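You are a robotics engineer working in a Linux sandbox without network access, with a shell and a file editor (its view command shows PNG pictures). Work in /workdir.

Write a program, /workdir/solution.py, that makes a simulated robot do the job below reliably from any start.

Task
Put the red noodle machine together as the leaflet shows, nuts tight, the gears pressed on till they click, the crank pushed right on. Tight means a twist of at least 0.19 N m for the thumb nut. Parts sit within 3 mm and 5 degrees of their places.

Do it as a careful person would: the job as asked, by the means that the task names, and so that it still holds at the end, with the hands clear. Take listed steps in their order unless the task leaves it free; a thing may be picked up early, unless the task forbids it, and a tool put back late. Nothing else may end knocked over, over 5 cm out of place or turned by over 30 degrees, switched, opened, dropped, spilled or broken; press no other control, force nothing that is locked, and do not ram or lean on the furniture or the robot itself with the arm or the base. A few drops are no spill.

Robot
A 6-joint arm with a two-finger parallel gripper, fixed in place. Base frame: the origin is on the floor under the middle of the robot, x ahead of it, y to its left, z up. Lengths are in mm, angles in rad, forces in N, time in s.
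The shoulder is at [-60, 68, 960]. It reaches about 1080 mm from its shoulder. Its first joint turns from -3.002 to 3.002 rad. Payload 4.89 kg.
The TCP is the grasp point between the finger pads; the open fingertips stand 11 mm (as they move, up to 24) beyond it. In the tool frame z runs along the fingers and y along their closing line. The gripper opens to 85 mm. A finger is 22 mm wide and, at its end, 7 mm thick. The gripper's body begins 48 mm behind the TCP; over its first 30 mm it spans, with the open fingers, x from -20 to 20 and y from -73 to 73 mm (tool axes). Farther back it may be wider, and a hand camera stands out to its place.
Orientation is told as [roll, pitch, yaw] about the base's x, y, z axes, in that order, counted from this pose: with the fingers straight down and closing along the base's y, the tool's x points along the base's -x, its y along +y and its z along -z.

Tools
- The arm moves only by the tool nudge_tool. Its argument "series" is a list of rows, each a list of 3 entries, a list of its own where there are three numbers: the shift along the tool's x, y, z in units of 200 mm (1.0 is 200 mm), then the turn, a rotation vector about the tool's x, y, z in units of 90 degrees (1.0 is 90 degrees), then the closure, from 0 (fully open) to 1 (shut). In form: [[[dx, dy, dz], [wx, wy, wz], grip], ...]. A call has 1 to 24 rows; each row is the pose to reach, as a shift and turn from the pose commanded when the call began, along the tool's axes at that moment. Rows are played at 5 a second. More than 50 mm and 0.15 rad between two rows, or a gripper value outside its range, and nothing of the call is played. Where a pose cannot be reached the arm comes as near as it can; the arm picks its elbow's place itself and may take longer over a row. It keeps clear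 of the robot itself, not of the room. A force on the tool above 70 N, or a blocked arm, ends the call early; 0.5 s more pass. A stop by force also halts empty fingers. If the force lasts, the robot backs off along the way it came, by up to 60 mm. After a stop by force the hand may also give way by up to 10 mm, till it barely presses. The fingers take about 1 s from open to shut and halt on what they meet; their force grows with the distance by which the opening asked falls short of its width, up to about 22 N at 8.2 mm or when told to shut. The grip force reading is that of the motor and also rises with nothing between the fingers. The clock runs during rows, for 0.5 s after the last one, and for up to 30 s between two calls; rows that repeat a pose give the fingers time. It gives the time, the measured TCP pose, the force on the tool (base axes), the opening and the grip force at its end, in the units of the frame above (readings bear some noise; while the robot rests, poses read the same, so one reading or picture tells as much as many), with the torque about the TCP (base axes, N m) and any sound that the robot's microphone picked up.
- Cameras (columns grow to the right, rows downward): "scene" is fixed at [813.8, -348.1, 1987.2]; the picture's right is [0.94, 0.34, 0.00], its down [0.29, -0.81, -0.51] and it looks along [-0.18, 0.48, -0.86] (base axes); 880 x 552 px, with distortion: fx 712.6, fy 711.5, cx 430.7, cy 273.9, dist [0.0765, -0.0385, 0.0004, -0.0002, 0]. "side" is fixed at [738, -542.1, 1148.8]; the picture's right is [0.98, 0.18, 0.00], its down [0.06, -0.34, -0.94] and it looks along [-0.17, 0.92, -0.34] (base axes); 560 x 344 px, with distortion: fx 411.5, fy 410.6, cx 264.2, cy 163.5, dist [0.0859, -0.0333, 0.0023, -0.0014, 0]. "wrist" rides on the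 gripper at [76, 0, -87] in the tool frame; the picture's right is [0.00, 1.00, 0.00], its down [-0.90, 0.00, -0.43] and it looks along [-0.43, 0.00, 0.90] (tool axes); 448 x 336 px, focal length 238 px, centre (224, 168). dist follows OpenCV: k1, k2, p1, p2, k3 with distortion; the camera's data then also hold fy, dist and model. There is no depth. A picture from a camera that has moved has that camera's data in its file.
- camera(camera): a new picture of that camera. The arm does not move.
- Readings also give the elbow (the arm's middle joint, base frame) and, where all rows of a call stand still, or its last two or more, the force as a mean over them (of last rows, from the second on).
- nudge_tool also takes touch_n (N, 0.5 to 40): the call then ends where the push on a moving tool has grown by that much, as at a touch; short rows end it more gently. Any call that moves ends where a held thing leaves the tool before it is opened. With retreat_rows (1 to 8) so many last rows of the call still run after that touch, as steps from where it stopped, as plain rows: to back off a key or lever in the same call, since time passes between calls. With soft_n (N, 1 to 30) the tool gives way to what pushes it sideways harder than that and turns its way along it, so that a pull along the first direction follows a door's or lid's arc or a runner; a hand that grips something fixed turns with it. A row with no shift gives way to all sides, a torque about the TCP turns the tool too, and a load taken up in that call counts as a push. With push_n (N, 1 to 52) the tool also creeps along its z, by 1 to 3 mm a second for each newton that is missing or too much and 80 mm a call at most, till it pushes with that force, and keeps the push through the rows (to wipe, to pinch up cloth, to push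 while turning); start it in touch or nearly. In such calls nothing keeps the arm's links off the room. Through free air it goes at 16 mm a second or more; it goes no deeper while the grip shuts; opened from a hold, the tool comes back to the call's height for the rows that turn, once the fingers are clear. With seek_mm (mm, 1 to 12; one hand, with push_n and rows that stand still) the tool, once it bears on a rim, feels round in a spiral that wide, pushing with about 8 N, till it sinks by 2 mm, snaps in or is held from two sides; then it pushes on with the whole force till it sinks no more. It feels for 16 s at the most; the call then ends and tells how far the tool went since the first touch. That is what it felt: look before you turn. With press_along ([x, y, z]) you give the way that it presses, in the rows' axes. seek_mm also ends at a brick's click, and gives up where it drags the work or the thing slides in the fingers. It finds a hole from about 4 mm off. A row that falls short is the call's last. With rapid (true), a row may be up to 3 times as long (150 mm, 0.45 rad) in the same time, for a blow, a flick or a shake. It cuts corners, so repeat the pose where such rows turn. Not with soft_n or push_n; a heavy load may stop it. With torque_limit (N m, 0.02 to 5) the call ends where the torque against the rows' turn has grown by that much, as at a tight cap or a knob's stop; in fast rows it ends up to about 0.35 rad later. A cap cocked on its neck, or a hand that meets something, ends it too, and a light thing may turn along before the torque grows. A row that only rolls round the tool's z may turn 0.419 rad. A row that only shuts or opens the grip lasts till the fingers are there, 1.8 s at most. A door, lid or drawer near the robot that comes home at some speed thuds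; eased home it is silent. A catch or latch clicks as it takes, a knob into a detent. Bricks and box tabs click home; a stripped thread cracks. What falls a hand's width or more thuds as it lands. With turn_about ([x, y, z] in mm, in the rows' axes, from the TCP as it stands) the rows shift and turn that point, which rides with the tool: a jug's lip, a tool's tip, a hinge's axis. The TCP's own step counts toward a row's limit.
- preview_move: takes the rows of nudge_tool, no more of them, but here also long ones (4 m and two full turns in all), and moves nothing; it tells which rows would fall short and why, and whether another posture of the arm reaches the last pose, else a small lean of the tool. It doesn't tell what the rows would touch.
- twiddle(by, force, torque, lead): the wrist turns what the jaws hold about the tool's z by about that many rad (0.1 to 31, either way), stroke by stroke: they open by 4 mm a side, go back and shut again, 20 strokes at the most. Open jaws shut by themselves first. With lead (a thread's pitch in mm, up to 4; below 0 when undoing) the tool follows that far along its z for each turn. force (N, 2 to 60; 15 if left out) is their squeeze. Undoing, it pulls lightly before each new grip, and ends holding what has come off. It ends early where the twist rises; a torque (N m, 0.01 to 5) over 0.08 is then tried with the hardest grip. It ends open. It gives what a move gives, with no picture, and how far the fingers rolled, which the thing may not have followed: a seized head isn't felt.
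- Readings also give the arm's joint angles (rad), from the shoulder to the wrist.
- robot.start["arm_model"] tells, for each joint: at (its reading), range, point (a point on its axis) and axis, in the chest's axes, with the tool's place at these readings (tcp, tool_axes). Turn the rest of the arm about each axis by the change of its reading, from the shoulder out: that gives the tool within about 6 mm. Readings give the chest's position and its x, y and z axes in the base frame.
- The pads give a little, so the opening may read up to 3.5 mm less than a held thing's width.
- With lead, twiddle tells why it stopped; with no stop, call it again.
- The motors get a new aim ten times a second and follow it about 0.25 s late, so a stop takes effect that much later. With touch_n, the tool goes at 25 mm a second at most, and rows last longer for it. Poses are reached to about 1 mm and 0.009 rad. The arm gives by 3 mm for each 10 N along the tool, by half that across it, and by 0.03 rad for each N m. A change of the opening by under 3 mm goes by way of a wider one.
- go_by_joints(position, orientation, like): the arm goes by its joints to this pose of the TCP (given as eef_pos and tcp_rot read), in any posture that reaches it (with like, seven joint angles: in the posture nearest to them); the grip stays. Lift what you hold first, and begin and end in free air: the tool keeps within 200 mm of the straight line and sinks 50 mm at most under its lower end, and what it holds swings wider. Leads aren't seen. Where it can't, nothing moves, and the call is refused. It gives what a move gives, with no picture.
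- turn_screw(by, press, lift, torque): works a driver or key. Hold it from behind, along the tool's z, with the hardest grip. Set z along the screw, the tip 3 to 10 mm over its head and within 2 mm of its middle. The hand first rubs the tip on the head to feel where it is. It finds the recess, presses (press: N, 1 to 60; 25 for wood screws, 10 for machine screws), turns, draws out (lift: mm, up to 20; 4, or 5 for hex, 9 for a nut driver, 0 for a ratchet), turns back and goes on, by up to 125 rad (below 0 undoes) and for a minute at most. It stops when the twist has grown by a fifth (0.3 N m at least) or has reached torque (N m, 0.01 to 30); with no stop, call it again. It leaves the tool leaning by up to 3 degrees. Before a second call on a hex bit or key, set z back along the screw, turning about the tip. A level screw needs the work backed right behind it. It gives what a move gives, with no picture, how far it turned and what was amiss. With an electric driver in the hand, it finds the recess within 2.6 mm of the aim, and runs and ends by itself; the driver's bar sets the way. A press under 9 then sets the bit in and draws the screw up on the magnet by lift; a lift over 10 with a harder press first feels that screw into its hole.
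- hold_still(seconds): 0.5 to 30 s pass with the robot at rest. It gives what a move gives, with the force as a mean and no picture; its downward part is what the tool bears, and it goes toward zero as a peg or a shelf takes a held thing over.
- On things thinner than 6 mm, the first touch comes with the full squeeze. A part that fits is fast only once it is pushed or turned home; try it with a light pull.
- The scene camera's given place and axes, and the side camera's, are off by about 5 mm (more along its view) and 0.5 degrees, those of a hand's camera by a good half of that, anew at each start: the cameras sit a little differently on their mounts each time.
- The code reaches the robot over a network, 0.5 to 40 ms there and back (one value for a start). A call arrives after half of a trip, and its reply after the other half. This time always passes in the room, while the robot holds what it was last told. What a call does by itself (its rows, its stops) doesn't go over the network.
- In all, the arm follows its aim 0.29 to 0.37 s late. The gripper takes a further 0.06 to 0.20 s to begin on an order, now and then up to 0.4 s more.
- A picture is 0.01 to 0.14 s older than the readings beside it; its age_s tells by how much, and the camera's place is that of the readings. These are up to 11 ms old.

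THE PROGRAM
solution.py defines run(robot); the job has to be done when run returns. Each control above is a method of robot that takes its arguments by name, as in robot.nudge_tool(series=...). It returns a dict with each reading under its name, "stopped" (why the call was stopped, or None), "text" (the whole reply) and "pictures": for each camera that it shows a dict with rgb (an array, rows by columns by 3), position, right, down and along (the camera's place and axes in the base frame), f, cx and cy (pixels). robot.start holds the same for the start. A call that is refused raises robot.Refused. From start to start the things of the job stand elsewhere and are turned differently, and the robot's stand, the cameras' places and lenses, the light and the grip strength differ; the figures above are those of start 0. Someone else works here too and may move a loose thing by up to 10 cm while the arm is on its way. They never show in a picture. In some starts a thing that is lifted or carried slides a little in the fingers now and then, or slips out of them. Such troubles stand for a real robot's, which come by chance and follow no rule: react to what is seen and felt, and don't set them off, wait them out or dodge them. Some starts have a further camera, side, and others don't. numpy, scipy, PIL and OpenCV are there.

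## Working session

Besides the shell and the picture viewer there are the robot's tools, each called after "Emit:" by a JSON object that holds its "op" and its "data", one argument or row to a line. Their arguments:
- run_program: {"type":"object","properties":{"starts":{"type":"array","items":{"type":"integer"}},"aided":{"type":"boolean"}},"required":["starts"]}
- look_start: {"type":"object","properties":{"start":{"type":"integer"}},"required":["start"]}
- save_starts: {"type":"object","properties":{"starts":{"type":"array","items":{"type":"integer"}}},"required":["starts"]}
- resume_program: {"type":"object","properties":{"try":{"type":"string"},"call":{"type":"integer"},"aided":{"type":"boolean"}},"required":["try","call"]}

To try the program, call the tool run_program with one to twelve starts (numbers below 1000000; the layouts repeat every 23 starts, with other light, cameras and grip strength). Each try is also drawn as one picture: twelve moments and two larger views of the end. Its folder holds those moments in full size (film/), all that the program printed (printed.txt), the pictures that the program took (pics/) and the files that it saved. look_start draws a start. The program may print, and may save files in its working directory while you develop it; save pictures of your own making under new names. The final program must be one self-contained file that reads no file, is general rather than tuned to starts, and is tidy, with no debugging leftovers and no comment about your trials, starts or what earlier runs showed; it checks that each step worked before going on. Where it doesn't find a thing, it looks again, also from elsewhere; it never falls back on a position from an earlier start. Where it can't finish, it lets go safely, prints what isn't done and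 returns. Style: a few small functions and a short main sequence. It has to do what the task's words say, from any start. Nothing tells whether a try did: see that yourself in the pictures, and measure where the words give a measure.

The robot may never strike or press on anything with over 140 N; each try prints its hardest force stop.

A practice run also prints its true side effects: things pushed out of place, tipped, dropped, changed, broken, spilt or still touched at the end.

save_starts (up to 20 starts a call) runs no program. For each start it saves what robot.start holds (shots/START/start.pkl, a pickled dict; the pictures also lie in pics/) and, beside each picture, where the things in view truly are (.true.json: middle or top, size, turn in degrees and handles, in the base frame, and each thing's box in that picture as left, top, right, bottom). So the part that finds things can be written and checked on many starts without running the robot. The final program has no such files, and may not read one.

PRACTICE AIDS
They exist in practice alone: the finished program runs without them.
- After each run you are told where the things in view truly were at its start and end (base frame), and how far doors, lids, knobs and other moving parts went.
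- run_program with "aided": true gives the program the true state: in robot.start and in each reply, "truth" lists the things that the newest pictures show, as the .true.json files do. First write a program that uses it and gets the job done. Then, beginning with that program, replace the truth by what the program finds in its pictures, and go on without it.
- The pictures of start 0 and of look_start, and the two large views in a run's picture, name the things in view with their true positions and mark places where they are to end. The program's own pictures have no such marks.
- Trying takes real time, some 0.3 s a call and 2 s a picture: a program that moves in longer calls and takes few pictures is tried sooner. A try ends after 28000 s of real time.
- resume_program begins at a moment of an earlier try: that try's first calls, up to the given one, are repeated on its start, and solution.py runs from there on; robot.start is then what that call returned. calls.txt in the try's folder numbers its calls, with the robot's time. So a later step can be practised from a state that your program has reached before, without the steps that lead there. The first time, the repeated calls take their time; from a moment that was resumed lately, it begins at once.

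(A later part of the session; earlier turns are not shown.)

```bash
cd /workdir; d=$(ls -d runs/* | tail -1); grep -v '^==\|^$\|push_n.: 5' $d/log.txt | awk '/at bar/{n++} n<2 && !/pressed|stopped/{next} {print}' | cut -c1-170 | tail -90
```

```text
   #68 nudge_tool {'touch_n': 5} F [-1.1  0.3  0.8] w 4.3 |  stopped in row 14: 
  pressed [ 0.1  0.6  2.8 -0.3  0.2  0.1]
   #91 nudge_tool {'touch_n': 3} F [ 0.3 -0.2  0.6] w 3.9 |  stopped in row 4: 
  pressed [-1.   0.1 28.5  0.  -0.2 -0. ]
   #114 nudge_tool {'touch_n': 5} F [-0.9  0.2 -1.3] w 27.9 |  stopped in row 20: 
  pressed [-0.3  0.3  2.  -0.1  0.4 -0.1]
   #137 nudge_tool {'touch_n': 5} F [ 0.5  0.  -2.8] w 28.2 |  stopped in row 5: 
  pressed [-0.4 -0.7 29.1 -0.3 -0.3 -0.5]
   #160 nudge_tool {'touch_n': 5} F [-0.4 -1.  -2.1] w 28.1 |  stopped in row 20: 
  pressed [-0.3 -0.5 -0.1 -0.2  0.6 -0.2]
   #183 nudge_tool {'touch_n': 5} F [ 0.8 -1.2 -2.9] w 27.9 |  stopped in row 20: 
  pressed [-0.1  0.2 -0.2 -0.  -0.4 -0.1]
   #207 nudge_tool {'touch_n': 5} F [1.  0.9 0.4] w 13.8 |  stopped in row 12: 
  pressed [ 0.   0.7 10.2 -0.2 -0.1  0.1]
   #230 nudge_tool {'touch_n': 5} F [-0.1 -0.3  0.6] w 14.5 |  stopped in row 9: 
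  at bar [-0.1 -0.3 16.7 -0.  -0.1 -0.2] tilt 1
  pressed [-0.1 -0.2 16.5 -0.2 -0.1 -0.2]
   #246 held [-0.2  0.3  0.   0.1 -0.3  0. ] 0.74 w25.2
   #249 held [ 0.  -0.1 -0.1 -0.  -0.6 -0. ] 0.67 w25.2 frame [ 0.3  0.5 -0.4] 0.46
   #251 held [-0.1 -0.2 -0.  -0.  -0.7 -0. ] 0.64 w25.2 frame [ 0.  -0.1  0.1] 0.49
   #254 nudge_tool {'touch_n': 5} F [-0.7  0.9 -0.2] w 25.2 |  stopped in row 8: 
  at thumb nut [-0.5  0.5  6.9  0.3 -0.2  0.2] tilt 0
  pressed [-0.5  0.5  6.9  0.3 -0.2  0.2]
   #256 twiddle {'by': 31, 'force': 15, 'torque': 0.26, 'lead': 1.0} F [ 0.7 -0.4  0.1] w 38.4 | mean force: [0.06, 0.1, 0.02] fingers rolled: 16.232 strokes: 6
[-1.5  0.7  5.3]
   #257 twiddle {'by': 31, 'force': 15, 'torque': 0.26, 'lead': 1.0} F [0.  0.2 0.3] w 38.4 | mean force: [0.08, 0.01, -0.1] fingers rolled: 10.455 strokes: 6 stopped: th
[-0.8 -0.1  4.8]
```

```bash
cd /workdir; wc -l src/*.py dev/*.py *.py; ls runs | tail -20
```

```text
   167 src/a_geom.py
    58 src/b_parts.py
   133 src/d_arm.py
   231 src/e_vision.py
   253 src/f_bench.py
     2 dev/cfg.py
    40 dev/h.py
    35 dev/survey.py
    25 dev/x1.py
    22 dev/x2.py
    34 ba.py
     5 build.py
   842 core.py
    45 ev.py
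    19 explore.py
    13 geo.py
    72 lib0.py
     7 mk.py
    33 models.py
    10 mont.py
    22 rect.py
   939 solution.py
    22 sv.py
    15 t1.py
     8 t10.py
    24 t11.py
     7 t12.py
    25 t13.py
    17 t14.py
    10 t15.py
    16 t2.py
    25 t3.py
    20 t4.py
    16 t5.py
    33 t6.py
    15 t7.py
    12 t8.py
    22 t9.py
   107 vis.py
  3401 total
003_start0
004_start19
005_start19
006_start14
007_start14
008_start0
008_start1
008_start15
008_start17
008_start2
008_start20
008_start22
008_start7
008_start9
009_start0
010_start0
011_start0
012_start2
```

```bash
cd /workdir; cat src/a_geom.py src/b_parts.py
```

```text
"""Puts the noodle machine together, step by step as its leaflet shows.

Every part has a small solid model. The hand camera finds a part by matching the model's edges, measures it
again in the fingers, and the arm then feels it into its place. Poses are 4x4 matrices; mm, rad, N.
"""
import itertools
from collections import namedtuple
from functools import lru_cache

import cv2
import numpy as np
from scipy.spatial.transform import Rotation

inv, norm, rad = np.linalg.inv, np.linalg.norm, np.radians
UP = np.array([0., 0., 1.])


class Trouble(Exception):
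    """A step that could not be done."""


# ---------------------------------------------------------------- poses and solids

def pose(x=0., y=0., z=0., rx=0., ry=0., rz=0.):
    """A shift and a rotation vector as a matrix."""
    T = np.eye(4)
    T[:3, :3], T[:3, 3] = cv2.Rodrigues(np.array([rx, ry, rz], float))[0], (x, y, z)
    return T


def turn_of(T):
    return Rotation.from_matrix(T[:3, :3]).as_rotvec()


def yaw_of(T):
    return np.arctan2(T[1, 0], T[0, 0])


def moved(T, points):
    return np.asarray(points, float) @ T[:3, :3].T + T[:3, 3]


def shifted(T, by):
    return pose(*by) @ T


def placed(T, at):
    """The orientation of T at another point."""
    return shifted(T, at - T[:3, 3])


def unit(v):
    return v / np.maximum(norm(v, axis=-1, keepdims=True), 1e-9)


def wrap(angle):
    return (angle + np.pi) % (2 * np.pi) - np.pi


def prism(axis, outline, start, end):
    return np.array([np.insert(np.array(outline, float), axis, c, axis=1) for c in (start, end)])


def box(x0, x1, y0, y1, z0, z1):
    return prism(2, [(x0, y0), (x1, y0), (x1, y1), (x0, y1)], z0, z1)


def rod(axis, radius, start, end, centre=(0, 0)):
    a = np.arange(20) * np.pi / 10
    return prism(axis, np.c_[np.cos(a), np.sin(a)] * radius + centre, start, end)


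def faces(solid):
    """Outward normals and offsets of a prism's sides and of its two ends."""
    a, b = solid
    cap = np.cross(a[1] - a[0], a[2] - a[1])
    normals = unit(np.vstack([np.cross(np.roll(a, -1, 0) - a, b - a), cap, cap]))
    on = np.vstack([a, a[0], b[0]])
    normals *= np.sign(np.sum(normals * (on - solid.mean((0, 1))), 1))[:, None]
    return normals, np.sum(normals * on, 1)


def edge_samples(solid, gap, hole):
    """Rows of (point, direction, normal, other normal) along a prism's edges; a hole has only its two rims."""
    normals, n = faces(solid)[0], solid.shape[1]
    for i in range(n):
        j = (i + 1) % n
        lines = [(solid[0, i], solid[0, j], n), (solid[1, i], solid[1, j], n + 1), (solid[0, i], solid[1, i], (i - 1) % n)]
        for a, b, other in lines[:2 if hole else 3]:
            count = int(norm(b - a) / gap + .6) or int(n > 8 and i % 2 == 0)
            for t in (np.arange(count) + .5) / max(count, 1):
                yield a + t * (b - a), unit(b - a), normals[other if hole else i], normals[other]


class Shape:
    """A union of convex prisms, with points along its edges, and points inside its first prism to judge its colour by."""

    def __init__(self, name, solids, holes=(), colour=None, gap=2.):
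        self.name, self.colour = name, colour
        self.planes = [faces(s) for s in solids]
        self.corners = np.vstack([s.reshape(-1, 3) for s in solids])
        self.centre = (self.corners.min(0) + self.corners.max(0)) / 2
        self.radius = norm(self.corners - self.centre, axis=1).max()
        bulk = np.array([np.ptp(s.reshape(-1, 3), axis=0).prod() for s in solids])
        self.inner = np.vstack([s.mean((0, 1)) * (1 - k) + s.reshape(-1, 3) * k
                                for s, b in zip(solids, bulk) if abs(b - bulk[0]) < 1 for k in (.4, .7)])
        rows = [r for s in solids for r in edge_samples(s, gap, False)]
        rims = [r for s in holes for r in edge_samples(s, gap, True)]
        p, t, n1, n2 = np.array(rows + rims).transpose(1, 0, 2)
        rim, sharp = np.arange(len(p)) >= len(rows), np.sum(n1 * n2, 1) < .85
        filled = sum(1 * (self.distance(p + .05 * (a * n1 + b * n2)) < 0) for a, b in ((1, 1), (1, -1), (-1, 1)))
        real = rim | np.where(sharp, filled % 2 == 0, self.distance(p + .05 * n1) > 0)
        self.points, self.along, self.n1, self.n2, self.sharp = (v[real] for v in (p, t, n1, n2, sharp | rim))

    def distance(self, points):
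        """About how far each point is outside the shape; negative inside."""
        return np.min([(points @ n.T - d).max(1) for n, d in self.planes], 0)

    def hides(self, eye, points):
        hidden = np.zeros(len(points), bool)
        for n, d in self.planes:
            slope = (eye - points) @ n.T
            t = (d - .15 - points @ n.T) / np.where(abs(slope) < 1e-9, 1e-9, slope)
            hidden |= np.where(slope < 0, t, 0).max(1) < np.where(slope >= 0, t, 1).min(1)
        return hidden

    def visible(self, eye):
        a, b = (np.sum((eye - self.points) * n, 1) > 0 for n in (self.n1, self.n2))
        i = np.flatnonzero((a ^ b) | (self.sharp & a & b))
        return i[~self.hides(eye, self.points[i])]


class Thing:
    """A shape at a pose in the base frame."""

    def __init__(self, shape, T):
        self.shape, self.T, self.support, self.evidence = shape, T, 0., 0.

    @property
    def centre(self):
        return moved(self.T, self.shape.centre)

    def carried(self, T):
        return Thing(self.shape, T @ self.T)

    def distance(self, points):
        return self.shape.distance(moved(inv(self.T), points))

    def gap(self, other, far=30.):
        """About how far the two things are apart, up to far; negative where they overlap."""
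        gap = far
        if norm(self.centre - other.centre) > self.shape.radius + other.shape.radius + far:
            return gap
        for a, b in ((self, other), (other, self)):
            points = moved(inv(a.T) @ b.T, b.shape.points)
            near = points[np.all((points > a.shape.corners.min(0) - far) & (points < a.shape.corners.max(0) + far), 1)]
            gap = min(gap, a.shape.distance(near).min(initial=far))
        return gap

    def overlaps(self, other, depth):
        return self.gap(other, 0) < -depth or other.distance(moved(self.T, self.shape.inner)).min() < 1 - depth / 2

    def may_hide(self, other, eye):
        ray, to = other.centre - eye, self.centre - eye
        return norm(to - ray * np.clip(to @ ray / (ray @ ray), 0, 1)) < self.shape.radius + other.shape.radius


# ---------------------------------------------------------------- the kit

BOTH = (1, -1)
SLOTS = (-47, -17, 17, 47)          # along the frame's y: drive, smooth, ribbed, ribbed
PEGS = (-67.5, -22.5, 22.5, 67.5)    # where the gears hang in their rack
AXLE_Z, WALL_TOP, BAR_TOP = 94, 114, 124


def frame_shape():
    """The origin lies on the table midway between the walls; x points to the crank's side."""
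    solids = [box(-121, 89, -89, 89, 0, 12.5)]
    cuts = [-84] + [y + m * 5.55 for y in SLOTS for m in (-1, 1)] + [84]
    for m in BOTH:
        solids += [box(m * 60, m * 74, -84, 84, 12.5, 89), rod(2, 2.4, 12.5, 29, (-110, m * 45))]
        for a, b in zip(cuts[::2], cuts[1::2]):
            top = [(b - 1.8 * (b < 84) - .01, WALL_TOP), (a + 1.8 * (a > -84) + .01, WALL_TOP)]
            solids.append(prism(0, [(a, 89), (b, 89), (b, 111), *top, (a, 111)], m * 60, m * 74))
        for n in BOTH:
            solids.append(rod(2, 2.9, WALL_TOP, 136.2, (m * 67, n * 72)))
            solids += [box(m * 54.2, m * 60, n * 47 + k * 2.5, n * 47 + k * 7.3, 42, 67.8) for k in BOTH]
    return Shape('frame', solids, colour='red', gap=3)


def roller_shape(name, end):
    """The gear's seat is at -x."""
    return Shape(name, [rod(0, 14.1, -58.4, 58.4), rod(0, 5, -76, -58.4), rod(0, 4, -90.3, -76), rod(0, 5, 58.4, end)])


def gear_shape(name, places, rack=()):
    solids = [rod(0, r, a, b, (y, 0)) for y in places for r, a, b in ((14.8, -4.1, 4.1), (9, 4.1, 16.1))]
    return Shape(name, [*solids, *rack], [rod(0, 4.2, -4.1, 16.1, (y, 0)) for y in places], 'black')


def hopper_shape():
    solids = []
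    for m in BOTH:
        solids += [prism(0, [(-13.9, 0), (13.9, 0), (23.8, 40), (-23.8, 40)], m * 55.2, m * 58),
                   prism(0, [(m * 13.9, 0), (m * 23.8, 40), (m * 21.1, 40), (m * 11.2, 0)], -55.2, 55.2),
                   box(m * 58, m * 76.5, -9, 9, 9, 13)]
    return Shape('hopper', solids, [rod(2, 3.8, 9, 13, (m * 67, 0)) for m in BOTH])


FRAME, HOPPER = frame_shape(), hopper_shape()
DRIVE, SMOOTH, RIBBED = roller_shape('drive roller', 100.3), roller_shape('smooth roller', 77.3), roller_shape('ribbed roller', 77.3)
PLATE = box(-9.5, -5, -90, 90, -21, 6.5)
GEAR, GEAR_ROW, GEAR_RACK = gear_shape('gear', [0]), gear_shape('row of gears', PEGS, [PLATE]), Shape('gear rack', [PLATE])
WIPER = Shape('wiper', [box(-59, 59, -2, 2, -32, 0)], colour='steel')
BAR = Shape('bar', [box(-84, 84, -7, 7, -10, 0)] + [box(x - 4.8, x + 4.8, -6.9, 6.9, -23, -10) for x in SLOTS]
            + [rod(2, 2.6, 0, 10.7, (m * 32, 0)) for m in BOTH], [rod(2, 3.4, -10, 0, (m * 72, 0)) for m in BOTH], 'steel')
NUT = Shape('thumb nut', [rod(2, 12.9, 5, 14.6), rod(2, 8, 0, 5)], [rod(2, 3, 0, 14.6)], 'brass')
GUARD = Shape('guard', [box(-63.8, 63.8, *side) for side in ((3, 17.1, 0, 10), (-.8, 3, 0, 103), (-17.5, -.8, 100, 103))],
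              [rod(2, 3.5, 0, 10, (m * 45, 8.3)) for m in BOTH], 'brass')
CRANK = Shape('crank', [rod(0, 10, 0, 20), box(20, 24.4, -9.3, 65.5, -7.3, 7.3), rod(0, 9.9, 25.4, 69, (58, 0))], [rod(0, 5.25, 0, 20)])
TRAY = Shape('tray', [box(-170, 170, -124.5, 124.5, 0, 4)] + [box(-170, 170, m * 120.5, m * 124.5, 4, 12) for m in BOTH]
             + [box(m * 166, m * 170, -120.5, 120.5, 4, 12) for m in BOTH], colour='blue', gap=6)
LEAFLET = Shape('leaflet', [prism(0, [(0, 0), (148, 257), (150, 256), (2, 0)], -210, 210)], gap=8)
```

```bash
cd /workdir; cat src/d_arm.py src/e_vision.py
```

```text
# ---------------------------------------------------------------- the arm

DOWN = pose(ry=np.pi)                # the tool at zero roll, pitch and yaw
CAMERA = pose(76.3, 0, -86.7) @ pose(ry=-.4457) @ pose(rz=np.pi / 2)


def tip_reach(width):
    """How far the fingertips stand beyond the TCP at an opening."""
    return np.sqrt(57.5 ** 2 - (width / 2 - 5.5) ** 2) - 33


def fingers(width):
    """The two fingers and the palm as solids in the tool frame."""
    tip, w = tip_reach(width), width / 2
    outlines = [(11, [(w, tip), (w + 7, tip), (w + 7.5, tip - 38), (w, tip - 38)]),
                (13, [(w + 7, tip - 18), (w + 14, tip - 36), (w + 7, tip - 38)]),
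                (19, [(w + 2, tip - 38), (w + 14, tip - 36), (w + 32, tip - 48), (w + 34, -55), (10, -55)]),
                (20, [(0, -48), (40, -48), (40, -60), (0, -60)])]
    return [prism(0, np.array(outline) * (m, 1), -half, half) for half, outline in outlines for m in BOTH]


@lru_cache(None)
def hand_shape(width):
    """Fingers, body, wrist and camera in the tool frame."""
    return Shape('hand', fingers(width) + [box(-20, 20, -66, 66, -90, -55), rod(2, 44, -260, -78), box(50, 98, -22, 22, -112, -76)], gap=4)


def tilt_of(T):
    return np.arccos(np.clip(-T[2, 2], -1, 1))


def lean_and_yaw(T):
    """Splits a tool's orientation into a lean from the vertical and a turn about the vertical."""
    axis = np.cross(-UP, T[:3, 2])
    lean = unit(axis) * np.arctan2(norm(axis), -T[2, 2])
    return lean, yaw_of(pose(0, 0, 0, *-lean) @ T @ DOWN)


def tool_at(point, yaw, lean=(0, 0, 0)):
    return pose(*point, *lean) @ pose(rz=yaw) @ DOWN


class Arm:
    """Moves the tool and keeps the latest readings."""
    JOINTS = [0, 1, 3, 4, 5, 6]

    def __init__(self, robot):
        self.robot, self.closure = robot, 0.
        self.note(robot.start)
        model, chest = robot.start['arm_model'], np.array(robot.start['chest position'])
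        self.home, self.limits, self.pivots, self.axes = (
            np.array(model[k])[self.JOINTS] for k in ('at', 'range', 'point', 'axis'))
        self.pivots = self.pivots + chest
        self.home_tool = pose(*(model['tcp'] + chest))
        self.home_tool[:3, :3] = np.transpose(model['tool_axes'])

    def note(self, reply):
        self.reply, self.width = reply, reply['width']
        self.T = pose(*reply['eef_pos'], *Rotation.from_euler('xyz', reply['tcp_rot']).as_rotvec()) @ DOWN
        self.joints = np.array(reply['joint angles'])[self.JOINTS]
        return reply

    def joints_for(self, T):
        """Joint angles that reach T with the elbow up and some travel to spare, or None."""
        out = T[:2, 3] - self.pivots[0, :2]
        swing = np.arctan2(out[1], out[0]) - np.arcsin(min(1, 134 / norm(out)))
        q = np.array([swing, .5, 1.4, 1.9, np.pi / 2, wrap(swing - lean_and_yaw(T)[1])])
        for _ in range(25):
            link, pivots, axes = np.eye(4), [], []
            for pivot, axis, angle in zip(self.pivots, self.axes, q - self.home):
                pivots.append(moved(link, pivot))
                axes.append(link[:3, :3] @ axis)
                link = link @ pose(*pivot, *axis * angle) @ pose(*-pivot)
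            tool = link @ self.home_tool
            error = np.r_[(T - tool)[:3, 3] / 300, turn_of(T @ inv(tool))]
            if abs(error).max() < 1e-3:
                q[5] = wrap(q[5])
                inside = np.all(abs(q - self.limits.mean(1)) < np.diff(self.limits)[:, 0] / 2 - .06)
                return q if inside and q[2] > .25 and .35 < q[4] < 2.8 else None
            J = np.vstack([np.cross(axes, tool[:3, 3] - pivots).T / 300, np.transpose(axes)])
            step = np.linalg.solve(J.T @ J + 1e-4 * np.eye(6), J.T @ error)
            q += step * min(1, .4 / abs(step).max())
        return None

    def reaches(self, *poses):
        return all(self.joints_for(T) is not None for T in poses)

    def play(self, path, **options):
        """Runs through the poses; returns why it stopped early, or None."""
        origin = self.T
        for k in range(0, len(path), 24):
            steps = [inv(origin) @ T for T in path[k:k + 24]]
            rows = [[(S[:3, 3] / 200).tolist(), (turn_of(S) / (np.pi / 2)).tolist(), self.closure] for S in steps]
            if self.note(self.robot.nudge_tool(series=rows, **options))['stopped']:
                return self.reply['stopped']
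            origin = path[k:k + 24][-1]
        return None

    def within_reach(self, T):
        """T, drawn toward the robot if it is too far out."""
        for back in range(0, 400, 15):
            near = shifted(T, -back * unit(T[:3, 3] * (1, 1, 0))) @ pose(rz=back / 2000)
            if self.reaches(near):
                return near
        return T

    def route(self, start, goal, step=40.):
        """Poses along a straight line; the wrist turns the way round that its range allows."""
        (lean0, yaw0), (lean1, yaw1) = lean_and_yaw(start), lean_and_yaw(goal)
        shift, turn = (goal - start)[:3, 3], wrap(yaw1 - yaw0)
        if abs(turn) > .1 or norm(shift) > 60:
            a, b = self.joints_for(start), self.joints_for(goal)
            if a is not None and b is not None:
                about = (b[0] - b[5]) - (a[0] - a[5])
                turn = about + wrap(turn - about)
        count = int(max(norm(shift) / step, (abs(turn) + norm(lean1 - lean0)) / .13)) + 1
        return [tool_at(start[:3, 3] + shift * t, yaw0 + turn * t, lean0 + (lean1 - lean0) * t) for t in np.arange(1, count + 1) / count]

    def line(self, goal, step=40., **options):
        return self.play(self.route(self.T, goal, step), **options)

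    def press(self, way, force, rows=8, **options):
        """Creeps along a way until the tool pushes with that force."""
        return self.play([self.T] * rows, push_n=force, press_along=(way @ self.T[:3, :3]).tolist(), **options)

    def open_to(self, width):
        self.closure = float(np.clip(1 - width / 85, 0, 1))
        self.play([self.T])

    def picture(self):
        return self.robot.camera(camera='wrist')['pictures']['wrist']


# ---------------------------------------------------------------- seeing

CELL, PAD = 2., 135                  # the search maps: mm per cell, cells of margin


def some(items, count):
    return items[np.unique(np.linspace(0, len(items) - 1, count).astype(int))]


class View:
    """A picture with its camera's place; free marks the pixels that may be used."""

    def __init__(self, picture):
        axes = Rotation.from_matrix(np.transpose([picture[k] for k in ('right', 'down', 'along')]))
        self.T = pose(*picture['position'], *axes.as_rotvec())
        self.K = np.array([[picture['f'], 0, picture['cx'] - .5], [0, picture.get('fy', picture['f']), picture['cy'] - .5], [0, 0, 1]])
        rgb = cv2.undistort(picture['rgb'], self.K, np.array(picture['dist'])) if 'dist' in picture else picture['rgb']
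        self.image = cv2.GaussianBlur(rgb.astype('f4'), (0, 0), .6)
        self.free = np.zeros(rgb.shape[:2], 'u1')
        self.free[3:-3, 3:-3] = 1

    def on_hand(self, tool, width, mount):
        """Seats the view on the hand, and masks the fingers out."""
        self.nominal = placed(self.T, moved(tool, CAMERA[:3, 3]))
        self.T, self.tool = self.nominal @ mount, tool
        for solid in fingers(width):
            hull = cv2.convexHull(self.project(moved(tool, solid.reshape(-1, 3))).round().astype('i4'))
            cv2.fillConvexPoly(self.free, hull, 0)
            cv2.polylines(self.free, [hull], True, 0, 5)
        return self

    def project(self, points):
        h = moved(inv(self.T), points) @ self.K.T
        return h[..., :2] / np.maximum(h[..., 2:], 1)

    def shows(self, points, others=()):
        """Which points lie in the picture, clear of the fingers and of the other things."""
        u, v = np.clip(self.project(points).round(), 0, np.array(self.free.shape[::-1]) - 1).astype(int).T
        shown = self.free[v, u] > 0
        for other in others:
            back = inv(other.T)
            shown[shown] = ~other.shape.hides(moved(back, self.T[:3, 3]), moved(back, points[shown]))
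        return shown

    def match(self, thing, reach, others=()):
        """Looks up to reach pixels across each visible edge of a thing for the picture's edge.

        Gives the offsets, the edges' strengths, the points, and the pixels that each point crosses per mm of its travel.
        """
        i = thing.shape.visible(moved(inv(thing.T), self.T[:3, 3]))
        i = i[self.shows(moved(thing.T, thing.shape.points[i]), others)]
        points = moved(thing.T, thing.shape.points[i])
        if not len(i):
            return np.zeros(0), np.zeros(0), points, points
        at = self.project(points)
        along = unit(self.project(points + .1 * thing.shape.along[i] @ thing.T[:3, :3].T) - at)
        across, steps = along[:, ::-1] * (1, -1), np.arange(-reach - 1, reach + 1.01, .5)
        strips = [cv2.remap(self.image, ((at + k * along)[:, None] + steps[:, None] * across[:, None]).astype('f4'),
                            None, cv2.INTER_CUBIC, borderMode=cv2.BORDER_REPLICATE) for k in (-1, 0, 1)]
        profile = sum(strips) / 3
        slope, askew = norm(profile[:, 2:] - profile[:, :-2], axis=2), norm(strips[2] - strips[0], axis=2)[:, 2:-2] / 2
        before, here, after, steps = slope[:, :-2], slope[:, 1:-1], slope[:, 2:], steps[2:-2]
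        merit = ((here >= before) & (here > after)) * np.sqrt(here) * np.exp(-(steps / (reach + .5)) ** 2)
        best = np.arange(len(i)), merit.argmax(1)
        bend = np.minimum((before - 2 * here + after)[best], -1e-6)
        offset = steps[best[1]] + np.clip((before - after)[best] / bend / 4, -.5, .5)
        strength = np.clip((here[best] - 2) / 12, 0, 1) * (merit[best] > 0) * np.exp(-(askew[best] / (.35 * here[best] + 1)) ** 2)
        seen = moved(inv(self.T), points)
        rates = np.c_[across, -np.sum(across * seen[:, :2], 1) / seen[:, 2]] * self.K[0, 0] / seen[:, 2:]
        return offset, strength, points, rates @ self.T[:3, :3].T


def rates_about(T, points, rates):
    """Pixels crossed per shift along, and per turn about, the axes of T."""
    rates = rates @ T[:3, :3]
    return np.c_[rates, np.cross(moved(inv(T), points), rates)]


def fit(thing, views, spread, others=(), reaches=(5, 3, 2, 1.5, 1.5), pivot=None, mount_spread=(0,) * 6):
    """A copy of the thing whose edges match the views; spread says how far it may give along and about the pivot's axes.

    With mount_spread the camera's seat on the hand is fitted as well, and the views are corrected.
    """
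    pivot = pose(*thing.centre) if pivot is None else pivot
    spread, total = np.r_[spread, mount_spread], np.zeros(12)
    others = [t for t in others if any(t.may_hide(thing, view.T[:3, 3]) for view in views)]
    for reach in reaches:
        matches = [view.match(thing, reach, others) for view in views]
        offset, strength, points, rates = (np.concatenate(v) for v in zip(*matches))
        by_mount = np.vstack([-rates_about(view.T, *m[2:]) for view, m in zip(views, matches)])
        slopes, step = np.c_[rates_about(pivot, points, rates), by_mount] * spread, np.zeros(12)
        for _ in range(5):
            weighted = slopes.T * strength / (1 + ((offset - slopes @ step) * 4 / reach) ** 2)
            step = np.linalg.solve(weighted @ slopes + np.eye(12), weighted @ offset - total)
        total += step
        thing = thing.carried(pivot @ pose(*(step * spread)[:6]) @ inv(pivot))
        for view in views:
            view.T = view.T @ pose(*(step * spread)[6:])
    hits, shares = np.sqrt(strength) * np.exp(-((offset - slopes @ step) / .7) ** 2), unit(rates @ thing.T[:3, :3]) ** 2
    by_axis = (hits @ shares + 5 * hits.sum() / (len(hits) + 10)) / (shares.sum(0) + 5)
    thing.support, thing.evidence = np.prod(by_axis) ** (1 / 3), np.sum(hits - .3)
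    return thing


def has_colour(rgb, colour):
    r, g, b = np.moveaxis(rgb, -1, 0) + 3
    return {'red': (r > 1.5 * g) & (r > 1.5 * b), 'blue': (b > 1.7 * r) & (b > 1.2 * g), 'brass': (g > 1.45 * b) & (g > .68 * r),
            'black': (g < 80) & (b < 1.45 * r) & (r < 1.4 * g), 'steel': (g > 70) & (b < 1.25 * r) & (g < 1.6 * b), None: g > 0}[colour]


def colours_of(thing, views, others=()):
    inner = moved(thing.T, thing.shape.inner)
    return np.vstack([v.image[tuple(v.project(inner[v.shows(inner, others)]).round().astype(int).T[::-1])] for v in views])


class EdgeMaps:
    """The edges that several views agree on, over level planes above a patch of the table.

    An edge is a complex number with twice its angle, so that clutter cancels out.
    """

    def __init__(self, views, patch, half):
        self.views, self.levels = views, {}
        self.size = tuple(int(h * 2 / CELL) for h in half)
        self.corner = patch @ pose(-half[0], -half[1])

    def mean(self, height, measure):
        """A measure of the pictures, laid onto the plane at a height and averaged over the views."""
        total, count = 0, .5
        for view in self.views:
            P = (inv(view.T) @ shifted(self.corner, UP * height))[:3]
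            P = np.c_[P[:, :2] * CELL, P[:, 3]]
            image, free = (cv2.warpPerspective(a, view.K @ P, self.size, flags=cv2.INTER_LINEAR | cv2.WARP_INVERSE_MAP)
                           for a in (view.image, view.free.astype('f4')))
            y, x = np.ogrid[:self.size[1], :self.size[0]]
            depth = ((P[2, 0] * x + P[2, 1] * y + P[2, 2]) / (view.T[2, 3] - self.corner[2, 3])).astype('f4')
            weight = cv2.erode(free, None) * np.clip(1.8 - depth, .02, 1) * (depth > 0)
            total, count = total + weight * measure(image), count + weight
        return total / count

    @staticmethod
    def edges(image):
        image = np.sqrt(image + 10)
        edge = ((cv2.Sobel(image, -1, 0, 1, ksize=1) - 1j * cv2.Sobel(image, -1, 1, 0, ksize=1)) ** 2).sum(2)
        return edge / (abs(edge) + cv2.GaussianBlur(abs(edge), (0, 0), 1.5) + .15)

    def level(self, height):
        if height not in self.levels:
            edges = np.pad(self.mean(height, self.edges), PAD)
            self.levels[height] = edges.real.astype('f4'), edges.imag.astype('f4')
        return self.levels[height]

    def stamp(self, planes, points, shares):
        """For each cell, the weighted sum of padded planes at points around it."""
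        (w, h), total = self.size, np.zeros(self.size[::-1], 'f4')
        for plane, (x, y), share in zip(planes, (points[:, :2] / CELL).round().astype(int) + PAD, shares):
            cv2.scaleAdd(plane[y:y + h, x:x + w], share, total, total)
        return total

    def search(self, shape, rest, turns, count):
        """The likeliest poses of a shape that lies as rest says, anywhere and turned by any of the given angles."""
        i = shape.visible(moved(inv(rest), moved(rest, shape.centre) + (3, 5, 2000)))
        i = some(i[abs(shape.along[i] @ rest[2, :3]) < .3], 90)
        points, inner = moved(rest, shape.points[i]), moved(rest, some(shape.inner, 23))
        double = (shape.along[i] @ (rest[0, :3] + 1j * rest[1, :3])) ** 2
        weights = 1 / np.sqrt((abs(double - double[:, None]) < 1).sum(1))
        planes = [plane for z in points[:, 2] for plane in self.level(5 * round(z / 5))]
        if shape.colour:
            tint = np.pad(self.mean(inner[:, 2].mean(), lambda image: has_colour(image, shape.colour)), PAD).astype('f4')
        best, which = np.full(self.size[::-1], -1.), np.zeros(self.size[::-1])
        for turn in turns:
            shares = (double * np.exp(2j * turn) * weights / weights.sum()).view(float)
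            score = self.stamp(planes, moved(pose(rz=turn), points).repeat(2, 0), shares)
            if shape.colour:
                share = self.stamp([tint] * len(inner), moved(pose(rz=turn), inner), [1 / len(inner)] * len(inner))
                score = share + score if shape.colour == 'black' else score * (np.minimum(share, .6) + .1)
            which[score > best] = turn
            best = np.maximum(best, score)
        found = []
        for _ in range(count):
            y, x = np.unravel_index(best.argmax(), best.shape)
            found.append(Thing(shape, self.corner @ pose(x * CELL, y * CELL, rz=which[y, x]) @ rest))
            cv2.circle(best, (int(x), int(y)), int(4 + (shape.radius / 40) ** 2), -1, -1)
        return found


def nearest_views(thing, views, count):
    points = moved(thing.T, thing.shape.points[::7])
    merit = [view.shows(points).mean() / norm(thing.centre - view.T[:3, 3]) for view in views]
    return [views[i] for i in np.argsort(merit)[::-1][:count]]


def measure(thing, views, others, spread=(6, 6, 3, .04, .04, .15), reaches=(5, 3, 2, 1.5, 1.5)):
    """Fits a resting thing, and lowers its support if its colour is wrong."""
    views = nearest_views(thing, views, 4)
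    thing = fit(thing, views, spread, others, reaches)
    right = has_colour(colours_of(thing, views, others), thing.shape.colour)
    thing.support *= min(1, 1.25 * right.sum() / (len(right) + 1))
    return thing


def best_way_round(thing, views, others, **options):
    """Tries a thing that looks much the same when turned about."""
    ways = 8 if thing.shape is GEAR else 2
    twins = [placed(pose(rz=2 * np.pi * k / ways) @ thing.T, thing.T[:3, 3]) for k in range(ways)]
    return max((measure(Thing(thing.shape, T), views, others, **options) for T in twins), key=lambda t: t.evidence)


def find(shape, rests, maps, others, count, turns=np.arange(120) * np.pi / 60, least=.2):
    """Up to count things of a shape on the maps' patch, the surest first, none of them inside another thing."""
    guesses = [g for rest in rests for g in maps.search(shape, rest, turns, 12 + 3 * count)]
    tries = [measure(g, maps.views, others, reaches=(5, 2.5, 1.5)) for g in guesses if not any(g.overlaps(t, 5) for t in others)]
    tries = [best_way_round(t, maps.views, others) for t in sorted(tries, key=lambda t: -t.support)[:3 + 2 * count]]
    found = []
    for thing in sorted(tries, key=lambda t: -t.support):
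        if thing.support > least and not any(thing.overlaps(t, 1.5) for t in others + found):
            found.append(thing)
    return found[:count]


def name_rollers(rollers, views):
    """The two yellowest rollers are ribbed; of the others, the one with a long shaft is the drive roller."""
    def yellowness(roller):
        r, _, b = np.median(colours_of(roller, nearest_views(roller, views, 4)), 0) + 3
        return r / b
    rollers = sorted(rollers, key=yellowness)
    long = [best_way_round(Thing(DRIVE, r.T), views, []) for r in rollers[:2]]
    k = int(np.argmax([a.evidence - b.evidence for a, b in zip(long, rollers)]))
    return [long[k], rollers[1 - k]] + [Thing(RIBBED, r.T) for r in rollers[2:]]
```

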